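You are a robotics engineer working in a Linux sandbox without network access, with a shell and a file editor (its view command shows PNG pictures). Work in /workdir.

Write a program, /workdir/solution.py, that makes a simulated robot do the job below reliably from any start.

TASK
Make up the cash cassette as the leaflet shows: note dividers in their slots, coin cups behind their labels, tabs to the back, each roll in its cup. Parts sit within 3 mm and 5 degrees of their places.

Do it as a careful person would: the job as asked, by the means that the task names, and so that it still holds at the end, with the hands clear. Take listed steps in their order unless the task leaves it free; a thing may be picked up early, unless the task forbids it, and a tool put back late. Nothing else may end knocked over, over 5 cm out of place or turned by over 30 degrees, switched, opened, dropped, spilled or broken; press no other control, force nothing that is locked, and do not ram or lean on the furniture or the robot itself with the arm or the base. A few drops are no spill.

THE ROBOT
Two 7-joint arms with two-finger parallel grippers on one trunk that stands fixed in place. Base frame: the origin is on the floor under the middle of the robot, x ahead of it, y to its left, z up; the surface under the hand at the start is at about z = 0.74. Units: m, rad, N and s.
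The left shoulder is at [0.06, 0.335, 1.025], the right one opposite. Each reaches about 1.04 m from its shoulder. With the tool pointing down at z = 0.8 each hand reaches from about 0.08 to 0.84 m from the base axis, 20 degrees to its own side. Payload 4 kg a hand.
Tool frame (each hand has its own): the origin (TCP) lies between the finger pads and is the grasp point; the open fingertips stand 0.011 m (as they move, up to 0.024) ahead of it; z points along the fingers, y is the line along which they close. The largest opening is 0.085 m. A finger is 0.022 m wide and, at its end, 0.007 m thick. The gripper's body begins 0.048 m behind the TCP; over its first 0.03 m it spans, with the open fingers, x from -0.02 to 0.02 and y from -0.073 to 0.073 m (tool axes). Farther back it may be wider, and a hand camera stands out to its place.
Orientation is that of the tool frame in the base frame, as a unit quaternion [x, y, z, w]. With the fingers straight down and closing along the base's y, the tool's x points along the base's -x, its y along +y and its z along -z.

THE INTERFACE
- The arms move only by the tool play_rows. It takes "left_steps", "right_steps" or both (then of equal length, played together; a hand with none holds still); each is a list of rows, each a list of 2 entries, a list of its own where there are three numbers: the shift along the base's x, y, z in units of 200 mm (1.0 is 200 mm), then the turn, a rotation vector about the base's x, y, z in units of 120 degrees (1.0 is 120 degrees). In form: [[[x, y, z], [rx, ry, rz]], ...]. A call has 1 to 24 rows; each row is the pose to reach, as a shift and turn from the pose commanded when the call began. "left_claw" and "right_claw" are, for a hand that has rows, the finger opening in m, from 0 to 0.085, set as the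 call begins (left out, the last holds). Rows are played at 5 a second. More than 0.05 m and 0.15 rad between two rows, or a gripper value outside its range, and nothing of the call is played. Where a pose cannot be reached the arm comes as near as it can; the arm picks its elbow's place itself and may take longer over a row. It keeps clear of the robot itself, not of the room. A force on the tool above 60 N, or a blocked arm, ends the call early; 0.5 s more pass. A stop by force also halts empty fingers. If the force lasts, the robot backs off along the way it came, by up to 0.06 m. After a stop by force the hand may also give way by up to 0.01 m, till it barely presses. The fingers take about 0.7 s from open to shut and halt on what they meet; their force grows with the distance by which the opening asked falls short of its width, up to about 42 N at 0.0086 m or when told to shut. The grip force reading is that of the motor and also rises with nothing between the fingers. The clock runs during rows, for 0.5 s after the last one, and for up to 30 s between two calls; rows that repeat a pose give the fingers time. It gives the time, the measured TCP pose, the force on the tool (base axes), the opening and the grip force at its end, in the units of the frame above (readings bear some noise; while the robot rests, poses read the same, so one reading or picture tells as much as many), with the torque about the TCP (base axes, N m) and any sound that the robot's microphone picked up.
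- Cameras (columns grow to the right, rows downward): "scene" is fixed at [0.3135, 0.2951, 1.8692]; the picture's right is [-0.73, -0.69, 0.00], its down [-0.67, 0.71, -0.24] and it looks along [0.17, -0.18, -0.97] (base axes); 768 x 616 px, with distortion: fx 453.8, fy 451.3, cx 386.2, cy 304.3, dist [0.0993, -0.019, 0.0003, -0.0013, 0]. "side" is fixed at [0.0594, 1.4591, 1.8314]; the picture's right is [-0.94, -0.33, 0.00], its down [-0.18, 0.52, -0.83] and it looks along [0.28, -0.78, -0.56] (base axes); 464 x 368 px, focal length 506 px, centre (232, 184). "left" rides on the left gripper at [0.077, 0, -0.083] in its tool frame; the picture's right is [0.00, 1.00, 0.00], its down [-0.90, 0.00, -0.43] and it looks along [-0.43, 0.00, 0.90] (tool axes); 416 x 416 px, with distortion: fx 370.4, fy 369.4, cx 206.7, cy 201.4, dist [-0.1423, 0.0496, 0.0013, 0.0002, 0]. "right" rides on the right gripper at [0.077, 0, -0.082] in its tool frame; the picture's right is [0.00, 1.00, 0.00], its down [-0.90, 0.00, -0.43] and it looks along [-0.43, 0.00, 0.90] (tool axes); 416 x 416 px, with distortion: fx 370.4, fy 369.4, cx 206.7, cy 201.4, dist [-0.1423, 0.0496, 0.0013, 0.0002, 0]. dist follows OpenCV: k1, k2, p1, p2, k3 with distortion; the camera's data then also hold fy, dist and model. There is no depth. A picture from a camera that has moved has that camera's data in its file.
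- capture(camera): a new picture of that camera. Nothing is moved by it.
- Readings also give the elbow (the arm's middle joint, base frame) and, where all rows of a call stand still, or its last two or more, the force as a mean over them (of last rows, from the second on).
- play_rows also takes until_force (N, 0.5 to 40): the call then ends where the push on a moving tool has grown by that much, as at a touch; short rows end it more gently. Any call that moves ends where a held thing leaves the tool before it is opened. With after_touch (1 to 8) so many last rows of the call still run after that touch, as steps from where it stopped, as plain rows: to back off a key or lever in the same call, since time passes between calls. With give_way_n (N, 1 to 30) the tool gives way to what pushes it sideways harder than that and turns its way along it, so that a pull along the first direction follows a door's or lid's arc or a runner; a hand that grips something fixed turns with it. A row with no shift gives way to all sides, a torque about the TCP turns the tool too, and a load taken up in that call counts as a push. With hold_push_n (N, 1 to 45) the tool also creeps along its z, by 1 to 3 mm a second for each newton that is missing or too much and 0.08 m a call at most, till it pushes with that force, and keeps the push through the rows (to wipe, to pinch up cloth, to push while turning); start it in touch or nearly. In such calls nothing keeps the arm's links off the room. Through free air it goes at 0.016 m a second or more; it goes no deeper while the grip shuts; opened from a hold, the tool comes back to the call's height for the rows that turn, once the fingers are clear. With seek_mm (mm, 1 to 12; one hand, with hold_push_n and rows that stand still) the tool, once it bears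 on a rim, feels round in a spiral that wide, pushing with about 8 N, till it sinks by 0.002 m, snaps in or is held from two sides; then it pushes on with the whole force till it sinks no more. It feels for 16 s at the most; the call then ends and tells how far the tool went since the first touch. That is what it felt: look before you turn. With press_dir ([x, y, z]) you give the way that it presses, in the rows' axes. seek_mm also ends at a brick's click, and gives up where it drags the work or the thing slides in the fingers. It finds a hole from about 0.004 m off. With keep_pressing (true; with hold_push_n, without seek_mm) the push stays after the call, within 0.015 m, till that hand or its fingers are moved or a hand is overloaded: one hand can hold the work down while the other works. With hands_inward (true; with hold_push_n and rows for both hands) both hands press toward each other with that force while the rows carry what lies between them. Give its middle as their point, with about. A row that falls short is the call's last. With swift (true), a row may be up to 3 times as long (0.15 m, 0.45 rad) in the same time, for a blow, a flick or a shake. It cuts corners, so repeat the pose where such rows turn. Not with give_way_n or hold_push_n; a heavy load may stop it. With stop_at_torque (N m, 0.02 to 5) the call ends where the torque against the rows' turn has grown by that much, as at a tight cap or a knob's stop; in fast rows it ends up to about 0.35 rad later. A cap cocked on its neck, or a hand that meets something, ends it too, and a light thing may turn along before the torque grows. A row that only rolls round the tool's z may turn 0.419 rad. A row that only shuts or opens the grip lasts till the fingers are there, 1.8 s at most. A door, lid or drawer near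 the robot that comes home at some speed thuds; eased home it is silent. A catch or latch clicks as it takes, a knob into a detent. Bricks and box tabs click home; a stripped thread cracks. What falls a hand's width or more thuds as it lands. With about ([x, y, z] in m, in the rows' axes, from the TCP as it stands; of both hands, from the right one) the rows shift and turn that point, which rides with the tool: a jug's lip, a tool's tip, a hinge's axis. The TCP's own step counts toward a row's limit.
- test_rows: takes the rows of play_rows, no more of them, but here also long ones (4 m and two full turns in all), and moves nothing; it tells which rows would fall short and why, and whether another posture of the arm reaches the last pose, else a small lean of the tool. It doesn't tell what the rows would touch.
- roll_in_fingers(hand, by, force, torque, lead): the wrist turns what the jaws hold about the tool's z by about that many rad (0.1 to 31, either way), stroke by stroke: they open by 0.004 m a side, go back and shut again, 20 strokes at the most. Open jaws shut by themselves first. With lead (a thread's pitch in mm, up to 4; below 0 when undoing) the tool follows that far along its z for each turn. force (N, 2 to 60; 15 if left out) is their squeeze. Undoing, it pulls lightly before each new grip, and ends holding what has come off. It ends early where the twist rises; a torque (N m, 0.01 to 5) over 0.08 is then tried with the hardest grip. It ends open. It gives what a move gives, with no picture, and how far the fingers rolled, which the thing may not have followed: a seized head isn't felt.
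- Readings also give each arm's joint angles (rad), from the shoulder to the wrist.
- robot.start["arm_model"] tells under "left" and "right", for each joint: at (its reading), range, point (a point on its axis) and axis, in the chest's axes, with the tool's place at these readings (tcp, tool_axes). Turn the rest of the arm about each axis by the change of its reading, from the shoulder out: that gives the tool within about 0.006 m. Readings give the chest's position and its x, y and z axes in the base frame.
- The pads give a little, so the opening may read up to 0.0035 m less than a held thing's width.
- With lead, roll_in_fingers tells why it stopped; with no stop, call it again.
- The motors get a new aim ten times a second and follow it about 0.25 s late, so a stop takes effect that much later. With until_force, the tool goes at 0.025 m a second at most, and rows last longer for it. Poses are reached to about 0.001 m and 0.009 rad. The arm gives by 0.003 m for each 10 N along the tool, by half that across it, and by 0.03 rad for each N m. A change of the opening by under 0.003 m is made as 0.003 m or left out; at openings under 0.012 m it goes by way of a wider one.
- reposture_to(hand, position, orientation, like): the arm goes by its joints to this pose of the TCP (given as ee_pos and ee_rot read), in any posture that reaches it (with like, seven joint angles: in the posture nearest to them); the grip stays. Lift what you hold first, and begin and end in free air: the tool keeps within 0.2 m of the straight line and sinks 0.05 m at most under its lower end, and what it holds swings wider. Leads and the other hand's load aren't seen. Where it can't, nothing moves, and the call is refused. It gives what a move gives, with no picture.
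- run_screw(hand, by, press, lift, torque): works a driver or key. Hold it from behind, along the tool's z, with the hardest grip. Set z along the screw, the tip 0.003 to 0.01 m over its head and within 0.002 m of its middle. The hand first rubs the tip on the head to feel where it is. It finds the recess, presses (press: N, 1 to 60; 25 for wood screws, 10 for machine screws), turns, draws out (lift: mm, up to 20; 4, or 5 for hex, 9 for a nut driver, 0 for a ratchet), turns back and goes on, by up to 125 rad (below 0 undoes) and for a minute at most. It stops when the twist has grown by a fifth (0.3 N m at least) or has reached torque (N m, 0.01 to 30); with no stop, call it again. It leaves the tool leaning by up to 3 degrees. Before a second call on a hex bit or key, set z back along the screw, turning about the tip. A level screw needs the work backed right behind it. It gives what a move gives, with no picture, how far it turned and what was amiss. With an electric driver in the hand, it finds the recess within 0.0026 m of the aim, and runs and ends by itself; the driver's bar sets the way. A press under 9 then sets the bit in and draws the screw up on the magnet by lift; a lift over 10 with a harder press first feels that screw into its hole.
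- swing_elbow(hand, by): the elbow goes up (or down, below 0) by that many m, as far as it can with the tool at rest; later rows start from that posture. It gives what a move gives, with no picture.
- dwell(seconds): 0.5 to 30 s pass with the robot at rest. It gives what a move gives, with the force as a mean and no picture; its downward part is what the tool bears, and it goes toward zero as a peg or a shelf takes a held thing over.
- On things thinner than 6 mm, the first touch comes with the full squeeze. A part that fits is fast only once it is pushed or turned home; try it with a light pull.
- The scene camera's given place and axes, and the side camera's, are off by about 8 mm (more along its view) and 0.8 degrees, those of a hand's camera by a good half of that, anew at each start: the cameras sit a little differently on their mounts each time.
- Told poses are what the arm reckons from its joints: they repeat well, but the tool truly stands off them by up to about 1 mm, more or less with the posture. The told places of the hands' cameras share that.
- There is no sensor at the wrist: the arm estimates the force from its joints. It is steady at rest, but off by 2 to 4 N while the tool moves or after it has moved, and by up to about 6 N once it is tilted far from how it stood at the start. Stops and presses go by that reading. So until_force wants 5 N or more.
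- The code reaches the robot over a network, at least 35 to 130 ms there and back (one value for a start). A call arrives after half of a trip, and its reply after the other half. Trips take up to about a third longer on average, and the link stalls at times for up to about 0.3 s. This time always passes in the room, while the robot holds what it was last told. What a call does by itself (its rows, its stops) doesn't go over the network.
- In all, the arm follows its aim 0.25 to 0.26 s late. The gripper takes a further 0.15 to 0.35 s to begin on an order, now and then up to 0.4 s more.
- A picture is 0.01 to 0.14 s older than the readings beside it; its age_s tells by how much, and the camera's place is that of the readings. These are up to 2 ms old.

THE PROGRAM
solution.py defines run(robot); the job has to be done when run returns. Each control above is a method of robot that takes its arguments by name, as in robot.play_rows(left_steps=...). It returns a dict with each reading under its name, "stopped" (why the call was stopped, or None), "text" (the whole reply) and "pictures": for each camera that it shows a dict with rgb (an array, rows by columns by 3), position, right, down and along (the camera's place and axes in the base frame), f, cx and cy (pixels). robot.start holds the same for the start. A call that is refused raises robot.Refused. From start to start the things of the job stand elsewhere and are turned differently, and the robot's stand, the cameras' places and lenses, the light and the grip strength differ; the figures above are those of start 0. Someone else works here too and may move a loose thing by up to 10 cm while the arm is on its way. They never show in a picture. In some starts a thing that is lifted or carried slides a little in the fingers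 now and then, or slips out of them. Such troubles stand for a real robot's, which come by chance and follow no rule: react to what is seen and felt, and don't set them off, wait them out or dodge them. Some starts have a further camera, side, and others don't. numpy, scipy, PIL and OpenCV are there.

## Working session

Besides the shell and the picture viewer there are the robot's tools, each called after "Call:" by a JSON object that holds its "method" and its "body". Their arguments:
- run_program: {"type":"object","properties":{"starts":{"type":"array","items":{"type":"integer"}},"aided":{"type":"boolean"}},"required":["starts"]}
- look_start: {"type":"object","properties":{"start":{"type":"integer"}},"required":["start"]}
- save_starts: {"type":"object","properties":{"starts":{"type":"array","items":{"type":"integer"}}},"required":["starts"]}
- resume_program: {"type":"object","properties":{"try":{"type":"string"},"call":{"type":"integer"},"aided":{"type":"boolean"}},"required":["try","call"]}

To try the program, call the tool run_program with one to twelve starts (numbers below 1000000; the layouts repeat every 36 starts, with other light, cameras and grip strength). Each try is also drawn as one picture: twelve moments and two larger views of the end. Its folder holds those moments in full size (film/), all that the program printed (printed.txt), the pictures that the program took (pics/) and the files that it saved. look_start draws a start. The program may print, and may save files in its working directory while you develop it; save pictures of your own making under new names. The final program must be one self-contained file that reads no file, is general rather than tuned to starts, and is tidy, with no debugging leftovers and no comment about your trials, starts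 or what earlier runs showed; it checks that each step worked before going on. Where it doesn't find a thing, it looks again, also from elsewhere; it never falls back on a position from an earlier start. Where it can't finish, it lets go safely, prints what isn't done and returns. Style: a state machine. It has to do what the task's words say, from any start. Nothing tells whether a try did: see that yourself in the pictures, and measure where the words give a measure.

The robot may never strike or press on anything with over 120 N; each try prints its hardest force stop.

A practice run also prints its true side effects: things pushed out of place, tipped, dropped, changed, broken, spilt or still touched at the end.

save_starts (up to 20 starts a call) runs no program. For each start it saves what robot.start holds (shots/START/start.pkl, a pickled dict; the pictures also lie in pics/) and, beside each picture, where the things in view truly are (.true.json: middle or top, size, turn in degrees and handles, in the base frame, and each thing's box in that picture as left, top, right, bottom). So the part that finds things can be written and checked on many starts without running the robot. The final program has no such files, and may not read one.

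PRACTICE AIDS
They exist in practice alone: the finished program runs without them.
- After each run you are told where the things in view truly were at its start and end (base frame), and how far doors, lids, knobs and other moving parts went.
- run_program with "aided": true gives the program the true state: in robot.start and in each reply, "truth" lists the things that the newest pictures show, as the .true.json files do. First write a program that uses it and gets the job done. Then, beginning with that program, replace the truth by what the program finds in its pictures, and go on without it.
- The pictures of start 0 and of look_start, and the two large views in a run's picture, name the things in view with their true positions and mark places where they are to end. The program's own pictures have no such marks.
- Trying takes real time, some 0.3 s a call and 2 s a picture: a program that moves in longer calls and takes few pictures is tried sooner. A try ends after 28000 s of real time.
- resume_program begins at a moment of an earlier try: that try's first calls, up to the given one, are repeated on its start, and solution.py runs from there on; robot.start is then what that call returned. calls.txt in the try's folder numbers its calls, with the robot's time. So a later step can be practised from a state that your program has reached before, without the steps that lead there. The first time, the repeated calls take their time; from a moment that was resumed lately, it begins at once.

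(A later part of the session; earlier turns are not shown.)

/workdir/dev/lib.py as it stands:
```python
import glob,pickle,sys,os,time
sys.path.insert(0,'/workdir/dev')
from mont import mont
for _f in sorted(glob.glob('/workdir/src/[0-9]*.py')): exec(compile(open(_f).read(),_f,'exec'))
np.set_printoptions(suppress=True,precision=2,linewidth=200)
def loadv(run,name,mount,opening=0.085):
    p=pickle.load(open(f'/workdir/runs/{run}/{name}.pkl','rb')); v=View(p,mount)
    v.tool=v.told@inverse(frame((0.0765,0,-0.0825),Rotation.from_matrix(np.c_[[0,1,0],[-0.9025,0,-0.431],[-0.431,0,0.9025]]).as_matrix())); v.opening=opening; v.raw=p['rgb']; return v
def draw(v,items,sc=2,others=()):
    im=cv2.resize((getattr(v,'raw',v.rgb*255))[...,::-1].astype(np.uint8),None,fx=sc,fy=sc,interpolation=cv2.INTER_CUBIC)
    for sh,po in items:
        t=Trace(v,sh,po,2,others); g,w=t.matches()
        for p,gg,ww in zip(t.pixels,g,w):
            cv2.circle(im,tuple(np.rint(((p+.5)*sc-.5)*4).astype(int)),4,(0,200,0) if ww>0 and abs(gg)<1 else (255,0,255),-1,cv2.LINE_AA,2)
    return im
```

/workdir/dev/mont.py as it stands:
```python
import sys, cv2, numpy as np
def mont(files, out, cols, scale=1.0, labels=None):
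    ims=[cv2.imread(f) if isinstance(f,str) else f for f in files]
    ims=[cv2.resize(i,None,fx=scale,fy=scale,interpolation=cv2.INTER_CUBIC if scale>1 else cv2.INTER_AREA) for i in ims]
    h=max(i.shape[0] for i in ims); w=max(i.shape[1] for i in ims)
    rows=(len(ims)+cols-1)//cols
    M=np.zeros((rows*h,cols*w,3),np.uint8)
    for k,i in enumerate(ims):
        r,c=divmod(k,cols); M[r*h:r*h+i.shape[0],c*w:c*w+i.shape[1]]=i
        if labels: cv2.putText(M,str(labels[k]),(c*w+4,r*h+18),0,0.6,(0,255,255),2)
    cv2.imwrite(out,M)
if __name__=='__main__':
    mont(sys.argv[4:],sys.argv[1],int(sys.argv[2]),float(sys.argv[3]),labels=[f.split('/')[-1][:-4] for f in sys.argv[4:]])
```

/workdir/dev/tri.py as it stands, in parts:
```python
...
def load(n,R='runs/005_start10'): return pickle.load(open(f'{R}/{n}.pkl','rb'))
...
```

View /workdir/view/a.png

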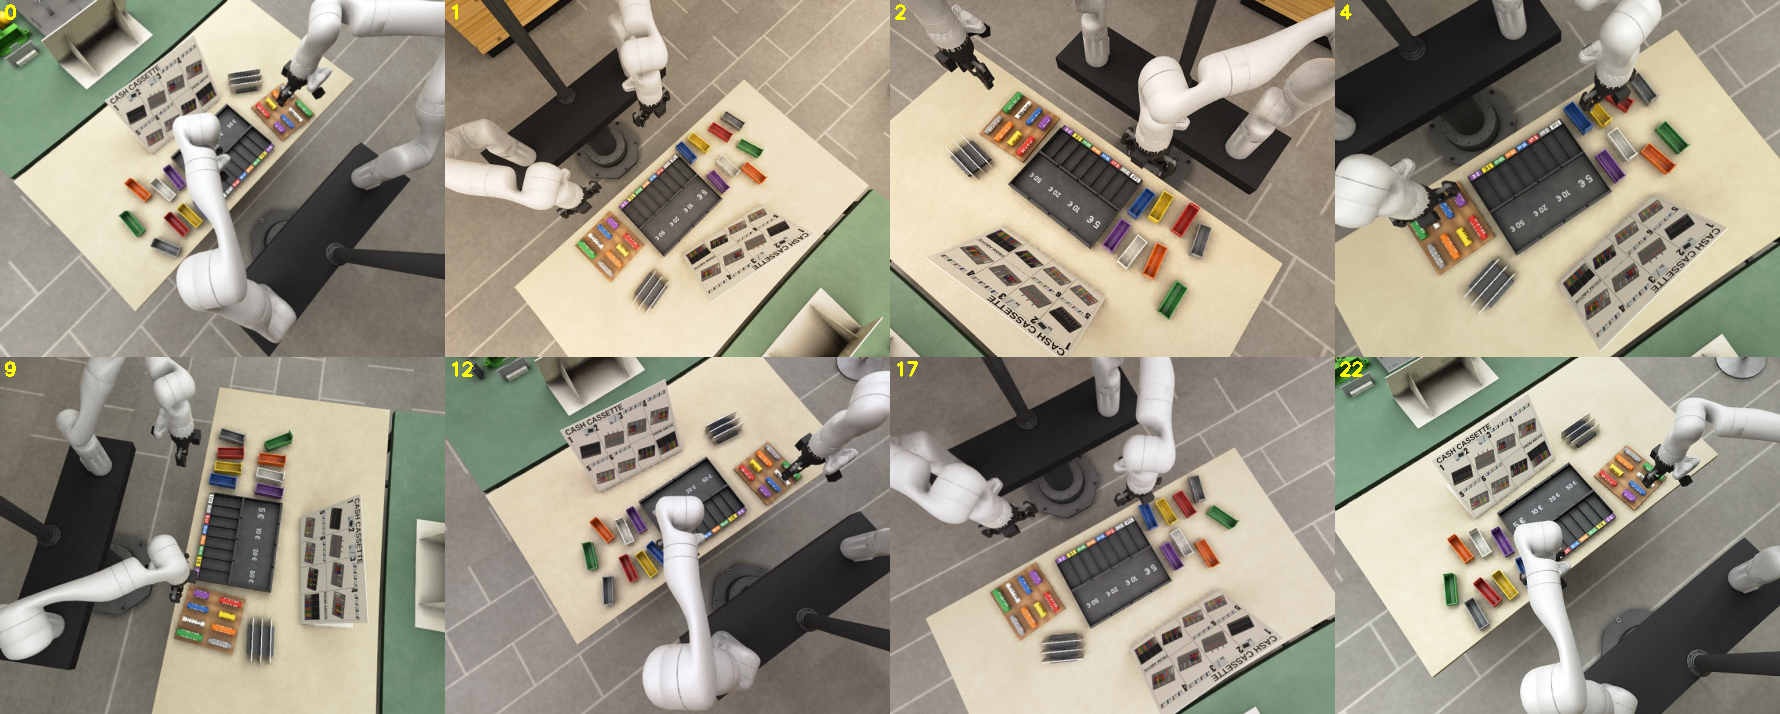

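```bash
cd /workdir; python3 - <<'E'
import json,glob,cv2,sys,numpy as np
sys.path.insert(0,'dev')
from mont import mont
F=[]
for f in sorted(glob.glob('runs/00[1-4]*/pics/*.json')):
    if 'true' in f: continue
    j=json.load(open(f))
    if ('left' in f or 'right' in f) and j.get('along',[0])[0]>.55: F.append(f); print(f,np.round(j['position'],2),np.round(j['along'],2))
if F: mont([f.replace('.json','.png') for f in F[:4]],'view/a.png',2,2)
else: print(j)
E
```

```text
runs/004_start10/pics/002_left.json [0.71 0.16 1.08] [ 0.76  0.14 -0.64]
runs/004_start10/pics/004_left.json [0.72 0.09 1.08] [ 0.76  0.13 -0.63]
runs/004_start10/pics/007_left.json [0.7  0.1  1.09] [ 0.72  0.11 -0.69]
runs/004_start10/pics/009_left.json [0.71 0.18 0.84] [ 0.94  0.11 -0.33]
runs/004_start10/pics/012_left.json [0.55 0.18 0.84] [ 0.94  0.11 -0.33]
runs/004_start10/pics/014_left.json [0.71 0.44 0.84] [ 0.94  0.11 -0.33]
runs/004_start10/pics/016_left.json [0.7  0.45 1.06] [ 0.72  0.11 -0.69]
runs/004_start10/pics/019_left.json [0.75 0.58 0.88] [ 0.59 -0.74 -0.32]
runs/004_start10/pics/021_left.json [0.67 0.34 0.88] [ 0.58 -0.74 -0.32]
runs/004_start10/pics/024_left.json [0.55 0.4  1.07] [ 0.77  0.45 -0.46]
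runs/004_start10/pics/028_right.json [ 0.4  -0.27  0.93] [ 0.65  0.   -0.76]
```

```bash
cd /workdir; python3 dev/mont.py view/a.png 3 1.4 runs/004_start10/pics/{002,012,024}_left.png; cat runs/004_start10/pics/024_left.json | tr -d ' \n' | cut -c1-400; echo; cat dev/lay.py | head -30; cat dev/sim.py
```

```text
{"position":[0.5536,0.3951,1.0694],"right":[-0.5284,0.847,-0.0598],"down":[0.3652,0.2902,0.8846],"along":[0.7665,0.4455,-0.4626],"f":370.4,"cx":206.7,"cy":201.4,"fy":369.4,"dist":[-0.1423,0.0496,0.0013,0.0002,0],"model":"radial","age_s":0.051}

from lib import *
import json
ims=[];L={}
for s in range(36):
    S=pickle.load(open(f'/workdir/shots/{s}/start.pkl','rb')); v=View(S['pictures']['scene'],Mount())
    T=json.load(open(glob.glob(f'/workdir/shots/{s}/pics/*scene*.true.json')[0]))['things']
    best=None
    for x in (.5786,.6286,.6786):
        for y in np.arange(-.12,.121,.03):
            f=locate([v],CASSETTE,shift(x,y,TABLE),np.array([.025,.02,0,0,0,1.5*DEG]),slack=FREE)
            if best is None or f.quality>best.quality: best=f
    L[s]=(best.pose,T)
    c=best.pose[:3,3]
    xs,ys=np.meshgrid(np.arange(.40,-.22,-0.0025)+c[0],np.arange(.30,-.50,-0.0025)+c[1],indexing='ij')
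    im=(v.colours(v.project(np.dstack([xs,ys,xs*0+TABLE])))[...,::-1]*255).astype(np.uint8).copy()
    for x in (.2,.25,.3): cv2.line(im,(0,int((.4-x)/.0025)),(320,int((.4-x)/.0025)),(0,0,255),1)
    for y in (-.2,.2): cv2.line(im,(int((.3-y)/.0025),0),(int((.3-y)/.0025),100),(0,0,255),1)
    ims.append(im)
pickle.dump(L,open('lay.pkl','wb'))
mont(ims,'/workdir/view/a.png',6,1,labels=list(range(36)))
from lib import *
L=pickle.load(open('/workdir/dev/lay.pkl','rb'))
class Fake:
    def __init__(s,S): s.start=S
    def capture(s,camera): return s.start
S=pickle.load(open(f'/workdir/shots/0/start.pkl','rb'))
arms={h:Arm(Fake(S),h,dict(S)) for h in('left','right')}
import json
def truth(k):
    T={}
    for f in glob.glob(f'/workdir/shots/{k}/pics/*.true.json'):
        for t in json.load(open(f))['things']: T[t['name'],tuple(t['centre'])]=t
    return list(T.values())
N=['one cent','two cent','five cent','ten cent','twenty cent','fifty cent','one euro','two euro']
def make(k):
    T=truth(k); c=L[k][0][:3,3].copy()
    fix={2:(-.145,-.07),5:(-.13,0),8:(-.07,-.01),26:(-.13,-.01),33:(-.08,-.01),14:(-.02,-.01)}.get(k,(0,0)); c[:2]+=fix
    c[0]=min((.5786,.6286,.6786),key=lambda x:abs(x-c[0]))
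    sc=Scene(shift(c[0],c[1],TABLE),range(8))
    D=sorted([t for t in T if t['name']=='note divider'],key=lambda t:t['centre'][0])
    sc.rack=sc.rack_home=shift(*np.mean([d['centre'][:2] for d in D],0),TABLE)@turn(z=D[0]['yaw']*DEG)
    for d,s in sc.racked.items(): d.pose=sc.rack@s
    for i,n in enumerate(N):
        t=[t for t in T if t['name']==n+' cup']
        if t: sc.things[3+i].pose=shift(*t[0]['centre'][:2],TABLE)@turn(z=(t[0]['yaw']+90)*DEG)
    grid={2:(1,1.5),6:(1,.5),4:(1,-.5),1:(1,-1.5),7:(-1,1.5),3:(-1,.5),0:(-1,-.5),5:(-1,-1.5)}
    i,t=[(i,t) for i in range(8) for t in T if t['name']==N[i]+' roll'][0]
    M=shift(*t['centre'][:2],TABLE)@turn(z=(t['yaw']+90)*DEG)@shift(-grid[i][0]*.056,-grid[i][1]*.05)
    for i in range(8):
        p=M@shift(grid[i][0]*.056,grid[i][1]*.05); sc.mat.append(p); sc.things[11+i].pose=raised(p,ON_MAT+ROLLS[i].radius)
    return sc
def desc(t,p):
    if not p: return 'NONE'
    g=p.grasp.pose; tip=carry(g,(0,0,.024))/MM
    return '%.0f,%.0f/p%.0f/s%.0f>%.0f/%.1f'%(tip[0],tip[1],np.arcsin(g[2,0])/DEG,heading(p.pose@g)/DEG,heading(t.seat@g)/DEG,p.cost)
if __name__=='__main__':
  for k in map(int,sys.argv[1:]) if len(sys.argv)>1 else range(36):
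    t0=time.time(); sc=make(k); o=[]
    for t in sc.things:
        if t.pose is None: t.pose=t.seat; continue
        a=arms[t.hand]; p=plan_move(a,t,t.pose,t.seat,sc.bulk(t))
        if not p and t in sc.racked:
            s=plan_pull(a,sc)
            if s:
                o.append('PULL %.0f/%.0f'%tuple(np.array(apart(sc.rack,s.end))/(MM,DEG))); sc.rack=s.end
                for d,sl in sc.racked.items(): d.pose=sc.rack@sl
                p=plan_move(a,t,t.pose,t.seat,sc.bulk(t))
        if not p or p.cost>(11 if isinstance(t,Roll) else 3.3): o.append(t.name.replace(' ','')[:7]+':'+desc(t,p))
        t.pose=t.seat; sc.racked.pop(t,None)
    if rack_astray(sc,sc.rack)>.5:
        s=plan_push(arms['right'],sc); o.append('PUSH %.1f>%s'%(rack_astray(sc,sc.rack),s and '%.1f'%rack_astray(sc,s.end)))
    print(k,*o,'%.0fs'%(time.time()-t0))
```

View /workdir/view/a.png

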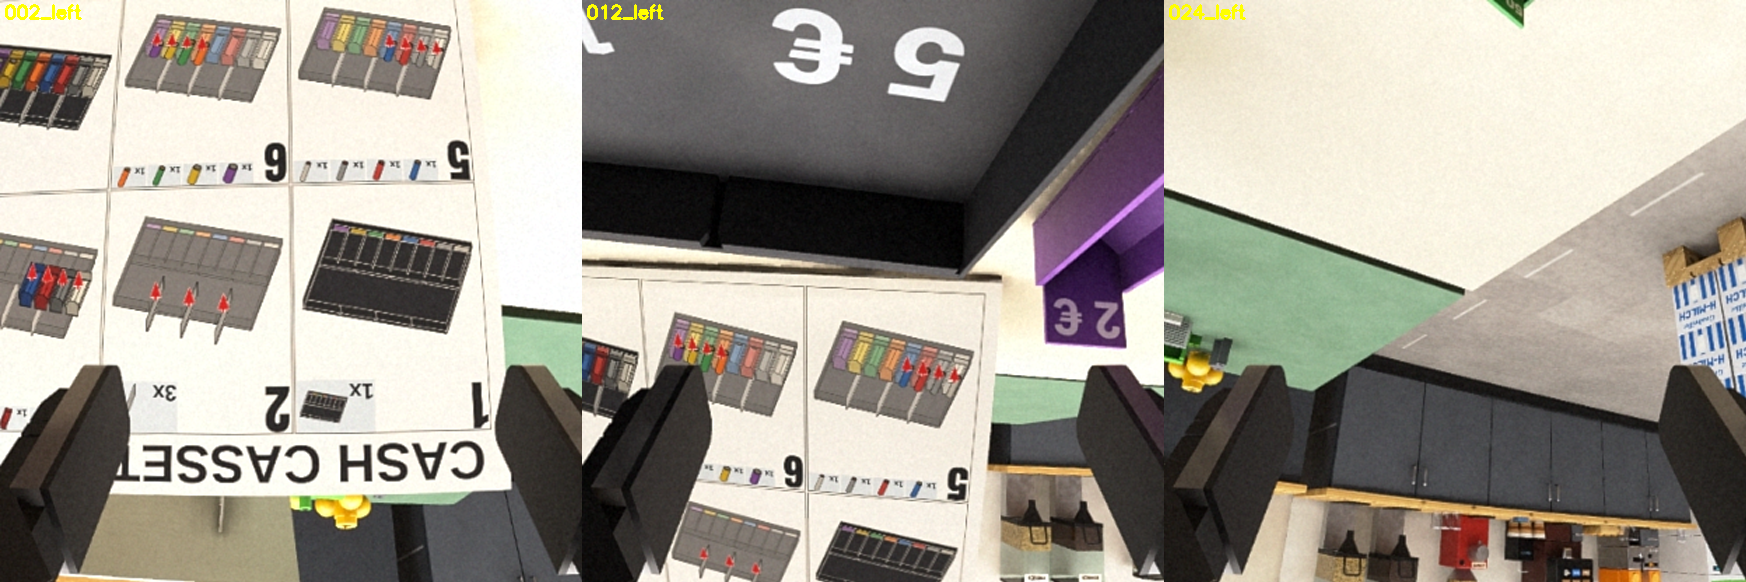

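```bash
cd /workdir && ls -la . src dev && wc -l src/* && cat dev/build.sh
```

```text
.:
total 136
drwxr-xr-x  9 agent agent   4096 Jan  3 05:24 .
drwxr-xr-x 22 root  root    4096 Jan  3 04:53 ..
drwxr-xr-x  2 agent agent   4096 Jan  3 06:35 dev
-rw-r--r--  1 agent agent      0 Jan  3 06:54 log.txt
drwxr-xr-x  2 agent agent   4096 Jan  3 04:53 pics
drwxr-xr-x 39 agent agent   4096 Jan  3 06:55 runs
drwxr-xr-x 38 agent agent   4096 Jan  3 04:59 shots
-rw-r--r--  1 agent agent 102019 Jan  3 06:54 solution.py
drwxr-xr-x  2 agent agent   4096 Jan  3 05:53 src
drwxr-xr-x  3 agent agent   4096 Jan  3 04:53 start0
drwxr-xr-x  2 agent agent   4096 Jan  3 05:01 view

dev:
total 248
drwxr-xr-x 2 agent agent   4096 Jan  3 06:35 .
drwxr-xr-x 9 agent agent   4096 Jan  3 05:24 ..
-rw-r--r-- 1 agent agent   1194 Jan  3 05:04 ba.py
-rw-r--r-- 1 agent agent   2387 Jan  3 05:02 base.py
-rwxr-xr-x 1 agent agent    356 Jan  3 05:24 build.sh
-rw-r--r-- 1 agent agent   5381 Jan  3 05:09 cal.pkl
-rw-r--r-- 1 agent agent   1028 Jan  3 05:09 cal.py
-rw-r--r-- 1 agent agent   5381 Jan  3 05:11 cal2.pkl
-rw-r--r-- 1 agent agent    825 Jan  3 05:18 col.py
-rw-r--r-- 1 agent agent   2173 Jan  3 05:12 det.py
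-rw-r--r-- 1 agent agent    900 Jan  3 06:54 drop.py
-rw-r--r-- 1 agent agent    337 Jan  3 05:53 ed.py
-rw-r--r-- 1 agent agent   1619 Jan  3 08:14 fs.py
-rw-r--r-- 1 agent agent   3010 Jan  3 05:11 geo.py
-rw-r--r-- 1 agent agent   3127 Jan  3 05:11 geo2.py
-rw-r--r-- 1 agent agent   7592 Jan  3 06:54 hook.py
-rw-r--r-- 1 agent agent 100858 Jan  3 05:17 lay.pkl
-rw-r--r-- 1 agent agent   1059 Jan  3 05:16 lay.py
-rwxr-xr-x 1 agent agent    425 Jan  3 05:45 lg
-rw-r--r-- 1 agent agent    977 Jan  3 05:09 lib.py
-rw-r--r-- 1 agent agent    770 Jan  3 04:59 mont.py
-rw-r--r-- 1 agent agent   1071 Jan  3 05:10 orth2.py
-rw-r--r-- 1 agent agent    772 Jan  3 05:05 ortho.py
-rw-r--r-- 1 agent agent   1664 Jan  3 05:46 reg.py
-rw-r--r-- 1 agent agent   1500 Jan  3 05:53 rv.py
-rw-r--r-- 1 agent agent   2864 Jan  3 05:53 sim.py
-rw-r--r-- 1 agent agent  26907 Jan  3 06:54 t.py
-rw-r--r-- 1 agent agent   1629 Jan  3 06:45 t2.py
-rw-r--r-- 1 agent agent   2768 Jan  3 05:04 tri.py

src:
total 112
drwxr-xr-x 2 agent agent  4096 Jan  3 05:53 .
drwxr-xr-x 9 agent agent  4096 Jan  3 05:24 ..
-rw-r--r-- 1 agent agent  4330 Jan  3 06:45 10_geometry.py
-rw-r--r-- 1 agent agent  7518 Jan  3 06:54 20_shapes.py
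-rw-r--r-- 1 agent agent 20244 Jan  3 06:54 30_vision.py
-rw-r--r-- 1 agent agent  7233 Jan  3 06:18 40_arm.py
-rw-r--r-- 1 agent agent  9953 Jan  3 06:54 50_things.py
-rw-r--r-- 1 agent agent 11837 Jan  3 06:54 60_scene.py
-rw-r--r-- 1 agent agent 12388 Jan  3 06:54 70_planning.py
-rw-r--r-- 1 agent agent 20030 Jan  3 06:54 80_job.py
  137 src/10_geometry.py
  149 src/20_shapes.py
  385 src/30_vision.py
  154 src/40_arm.py
  216 src/50_things.py
  219 src/60_scene.py
  248 src/70_planning.py
  416 src/80_job.py
 1924 total
#!/bin/bash
cd /workdir; cat src/[0-9]*.py > solution.py
if [ "$1" != final ]; then python3 - "$1" <<'PY'
import sys
h=open('/workdir/dev/hook.py').read()
open('/workdir/solution.py','a').write(h.replace('#EXTRA',open(sys.argv[1]).read() if sys.argv[1] else ''))
PY
fi
python3 -c "import runpy; runpy.run_path('/workdir/solution.py')" && wc -l solution.py
```

```bash
cd /workdir && cat src/10* src/20*
```

```text
import itertools
from dataclasses import dataclass, replace
from enum import Enum, auto
from functools import cached_property

import cv2
import numpy as np
from scipy.optimize import least_squares, linear_sum_assignment
from scipy.spatial.transform import Rotation

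MM = 0.001
DEG = np.pi / 180
TABLE = 0.74
UP = np.array([0.0, 0.0, 1.0])


# ---------------------------------------------------------------- poses (4 x 4 matrices)

def frame(position=(0, 0, 0), axes=np.eye(3)):
    pose = np.eye(4)
    pose[:3, :3], pose[:3, 3] = axes, position
    return pose


def shift(x=0.0, y=0.0, z=0.0):
    return frame((x, y, z))


def turn(x=0.0, y=0.0, z=0.0):
    return frame(axes=Rotation.from_rotvec((x, y, z)).as_matrix())


def twist(six):
    """The pose made of a shift and a rotation vector."""
    return shift(*six[:3]) @ turn(*six[3:])


def untwist(pose):
    return np.r_[pose[:3, 3], Rotation.from_matrix(pose[:3, :3]).as_rotvec()]


def inverse(pose):
    return np.linalg.inv(pose)


def carry(pose, points):
    return np.asarray(points) @ pose[:3, :3].T + pose[:3, 3]


def heading(pose):
    return np.arctan2(pose[1, 0], pose[0, 0])


def wrap(angle, period=2 * np.pi):
    return (angle + period / 2) % period - period / 2


def unit(vectors):
    return vectors / np.maximum(np.linalg.norm(vectors, axis=-1, keepdims=True), 1e-12)


def apart(a, b):
    """Distance and angle between two poses."""
    six = untwist(inverse(a) @ b)
    return np.linalg.norm(six[:3]), np.linalg.norm(six[3:])


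def near(a, b, distance, angle):
    return np.all(np.less(apart(a, b), (distance, angle)))


def distinct(poses, count, distance, angle):
    """The first so many of the poses that aren't near an earlier one."""
    chosen = []
    for pose in poses:
        if len(chosen) == count:
            break
        if not any(near(pose, other, distance, angle) for other in chosen):
            chosen.append(pose)
    return chosen


def box(x0, x1, y0, y1, z0, z1):
    """A box, given in mm, as its low and its high corner in m."""
    return np.sort(np.array([[x0, y0, z0], [x1, y1, z1]]) * MM, axis=0)


def corners(solid):
    return np.array(list(itertools.product(*solid.T)))


def inside(points, boxes, margin=0.0):
    points = np.asarray(points)[:, None]
    return ((points > boxes[:, 0] - margin) & (points < boxes[:, 1] + margin)).all(2).any(1)


def hidden(points, eye, boxes, margin=0.0):
    """Which of the points have one of the boxes between them and the eye."""
    way = eye - points
    way = np.where(np.abs(way) < 1e-9, 1e-9, way)[:, None]
    low = (boxes[:, 0] - margin - points[:, None]) / way
    high = (boxes[:, 1] + margin - points[:, None]) / way
    enter = np.maximum(np.minimum(low, high).max(2), 0)
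    leave = np.minimum(np.maximum(low, high).min(2), 1)
    return (enter < leave).any(1)


def raised(pose, height):
    return shift(z=height) @ pose


def lean(pose):
    """The rotation vector by which the pose's z leans from the upright."""
    return unit(np.cross(UP, pose[:3, 2])) * np.arccos(np.clip(pose[2, 2], -1, 1))


def levelled(pose):
    return frame(pose[:3, 3]) @ turn(*-lean(pose)) @ frame(axes=pose[:3, :3])


class Bulk:
    """Sets of boxes, each set at its pose."""

    def __init__(self, parts):
        self.middles = np.vstack([carry(pose, boxes.mean(1)) for boxes, pose in parts])
        self.halves = np.vstack([np.ptp(boxes, axis=1) / 2 for boxes, _ in parts])
        self.axes = np.vstack([np.tile(pose[:3, :3].T, (len(boxes), 1, 1)) for boxes, pose in parts])

    def room(self, boxes, pose, sweep=np.zeros(3), enough=10 * MM):
        """The least gap to the boxes as they move from the pose by the sweep; below 0 they collide."""
        axes, halves = pose[:3, :3].T, np.ptp(boxes, axis=1) / 2
        between = self.middles[:, None] - carry(pose, boxes.mean(1)) - sweep / 2
        crossed = np.cross(self.axes[:, :, None], axes).reshape(-1, 9, 3)
        normals = np.concatenate([self.axes, np.broadcast_to(axes, self.axes.shape), unit(crossed + 1e-9)], 1)
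        reach = (np.abs(normals @ self.axes.transpose(0, 2, 1)) @ self.halves[:, :, None]
                 + np.abs(normals @ axes.T) @ halves.T + np.abs(normals @ sweep)[:, :, None] / 2)
        return min((np.abs(normals @ between.transpose(0, 2, 1)) - reach).max(1).min(), enough)


# ---------------------------------------------------------------- the shapes of the things

@dataclass
class Edges:
    """Points on edges, the way each edge runs and, where known, the way to its brighter side."""
    points: np.ndarray
    along: np.ndarray
    brighter: np.ndarray

    def __getitem__(self, keep):
        return Edges(self.points[keep], self.along[keep], self.brighter[keep])


def dotted(start, end, spacing, trim=1.5 * MM):
    length = np.linalg.norm(end - start)
    trim = min(trim, length / 4)
    count = max(int(np.ceil((length - 2 * trim) / spacing)), min(int(length / MM), 4))
    at = trim + (np.arange(count) + 0.5) / count * (length - 2 * trim)
    return start + np.outer(at / length, end - start)


def lattice(solid, counts):
    axes = [np.linspace(low, high, count + 2)[1:-1] for low, high, count in zip(*solid, counts)]
    return np.array(list(itertools.product(*axes)))


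class Solid:
    """A thing made of boxes, with bright rectangles printed on its top faces."""

    def __init__(self, boxes, prints=(), spacing=4 * MM, trim=1.5 * MM, lying_edges_only=False):
        self.boxes = np.array(boxes)
        self.bounds = np.array([self.boxes[:, 0].min(0), self.boxes[:, 1].max(0)])
        rows = []
        for solid in self.boxes:
            for start, end, first, second in self._box_edges(solid):
                if lying_edges_only and not second[2]:
                    continue
                for point in dotted(start, end, spacing, trim):
                    beside = [point + (first - second) * 2e-4, point + (second - first) * 2e-4]
                    if not inside(beside, self.boxes).any():
                        rows.append((point, unit(end - start), first, second, np.zeros(3)))
        for patch in prints:
            for start, end, first, second in self._box_edges(patch):
                if second[2] > 0:
                    rows += [(point, unit(end - start), UP, UP, -first)
                             for point in dotted(start, end, spacing)]
        self.points, self.along, self.first, self.second, self.ink = np.swapaxes(rows, 0, 1)
        self.core = lattice(self.bounds, (7, 3, 1))
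        self.core[:, 2] = np.median(self.boxes[:, :, 2].mean(1))

    @staticmethod
    def _box_edges(solid):
        for (a, b), i, j in itertools.product(((0, 1), (0, 2), (1, 2)), (0, 1), (0, 1)):
            ends = solid.copy()
            ends[:, a], ends[:, b] = solid[i, a], solid[j, b]
            yield ends[0], ends[1], np.eye(3)[a] * (2 * i - 1), np.eye(3)[b] * (2 * j - 1)

    def edges(self, eye, up, every=1):
        """The edges that show from the eye; of two faces, the one turned upward is the brighter."""
        sight = unit(eye - self.points)
        first, second = (self.first * sight).sum(1), (self.second * sight).sum(1)
        crease = (np.minimum(first, second) > 0.02) & ~self.ink.any(1)
        lit = (self.first - self.second) @ up
        toward = (self.first - self.second) * np.sign(lit)[:, None]
        shows = np.flatnonzero((np.maximum(first, second) > 0) & ~(crease & (np.abs(lit) < 0.3)))[::every]
        shows = shows[~hidden((self.points + (self.first + self.second) * 1e-4)[shows], eye, self.boxes)]
        return Edges(self.points, self.along, np.where(crease[:, None], toward, self.ink))[shows]


class Plate(Solid):
    """An upright sheet whose upper corners are rounded."""

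    def __init__(self, solid, radius):
        super().__init__([solid], spacing=3 * MM, trim=0.0)
        hubs = np.clip(self.points, solid[0] + (radius, 0, 0), solid[1] - (radius, 0, radius))
        out = unit(self.points - hubs)
        bent = np.abs(out[:, 0] * out[:, 2]) > 0
        self.points[bent] = (hubs + out * radius)[bent]
        for normals in (self.first, self.second):
            rim = bent & (normals[:, 1] == 0)
            normals[rim] = out[rim]
        self.along[bent] = np.cross(self.first, self.second)[bent]
        self.core = lattice(solid * (1, 1, 1.9), (7, 1, 3))  # its faces mirror, but its upper rim is always bright


class Cylinder:
    """A roll, lying along its own x."""

    def __init__(self, diameter, length):
        self.radius, self.length = diameter * MM / 2, length * MM
        self.bounds = np.outer([-1, 1], [self.length / 2, self.radius, self.radius])
        self.boxes = self.bounds[None]
        self.core = lattice(self.bounds * [1.15, 1, 1], (7, 3, 1))

    @staticmethod
    def _spokes(angles):
        return np.c_[np.zeros(len(angles)), np.cos(angles), np.sin(angles)]

    def edges(self, eye, up, every=1):
        """Its outline from the eye, and that of the coin that shows in the wrapper's end."""
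        axis = np.array([1.0, 0.0, 0.0])
        end = axis * self.length / 2
        facing = np.arctan2(eye[2], eye[1])
        half = np.arccos(min(self.radius / np.hypot(eye[1], eye[2]), 1))
        points, along = [], []
        for side in (-1, 1):
            flank = self.radius * self._spokes([facing + side * half])[0]
            points.append(dotted(flank - end, flank + end, 3 * MM))
            along.append(np.tile(axis, (len(points[-1]), 1)))
            middle = facing + np.pi * (side * eye[0] > self.length / 2)
            spokes = self._spokes(middle + np.arcsin(np.linspace(-0.8, 0.8, 11)))
            points.append(side * end + spokes * (self.radius - 0.6 * MM))
            along.append(np.cross(axis, spokes))
            if unit(eye - side * end)[0] * side > 0.2:
                spokes = self._spokes(np.arange(16) * np.pi / 8)
                points.append(side * end + spokes * (self.radius - 2.3 * MM))
                along.append(np.cross(axis, spokes))
        points = np.vstack(points)
        return Edges(points, np.vstack(along), np.zeros_like(points))[::every]


# The cassette's x runs from its middle to its back, its y to its left; z = 0 is the table.
BAY_SIDES = (3.5 - np.arange(8)) * 44
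SLOT_SIDES = (88, 0, -88)
BAY_MIDDLE, SLOT_MIDDLE = -71, 67.15
FLOOR, RIB, LEDGE, WALL = 7, 21.4, 22.7, 34.2
LABELS = [box(-147, -130.8, y - 19.15, y + 19.15, LEDGE, LEDGE) for y in BAY_SIDES]
COMB = [(-177.5, -91.75), (-84.25, -3.75), (3.75, 84.25), (91.75, 177.5)]
BAY_FLOORS = [box(-126.8, -15.3, y - 20.4, y + 20.4, FLOOR + 0.5, FLOOR + 0.5) for y in BAY_SIDES]
CASSETTE = Solid(
    [box(-149, -128.7, -180, 180, 0, LEDGE), box(-128.7, 145.3, -177.5, 177.5, 0, FLOOR),
     box(-128.7, 148.7, -180, -177.5, 3, WALL), box(-128.7, 148.7, 177.5, 180, 3, WALL),
     box(-13.6, -10.9, -177.5, 177.5, FLOOR, WALL), box(145.3, 148.7, -177.5, 177.5, 0, WALL)]
    + [box(x0, x1, y0, y1, FLOOR, WALL) for x0, x1 in ((-10.9, -5.9), (139.7, 145.3)) for y0, y1 in COMB]
    + [box(-128.7, -13.6, y - 0.65, y + 0.65, FLOOR, RIB) for y in BAY_SIDES[1:] + 22],
    prints=LABELS + BAY_FLOORS, spacing=5 * MM, lying_edges_only=True)

# A cup's x points to its tab.
RIM, TAB = 30, 54
CUP = Solid([box(-55, 55, -20, -17.1, 1.8, RIM), box(-55, 55, 17.1, 20, 1.8, RIM),
             box(-55, -52.2, -17.1, 17.1, 0, RIM), box(52.3, 55, -17.1, 17.1, 0, TAB),
             box(-52.2, 52.3, -17.1, 17.1, 0, 3)], spacing=3 * MM)
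DIVIDER = Plate(box(-77.4, 77.4, -1.45, 1.45, -24, 24), 6.5 * MM)
RACK = Solid([box(-50, 50, y0, y1, 0, 18.4) for y0, y1 in ((-48, -34), (-30, -2), (2, 30), (34, 48))])
RACK_SLOTS = [shift(0, y * MM, 29 * MM) for y in (-32, 0, 32)]
ROLLS = [Cylinder(*size) for size in ((16.7, 84), (19.2, 84), (21.7, 84), (20.2, 77.7),
                                      (22.7, 86.1), (24.7, 95.7), (23.7, 58.8), (26.2, 55.5))]
```

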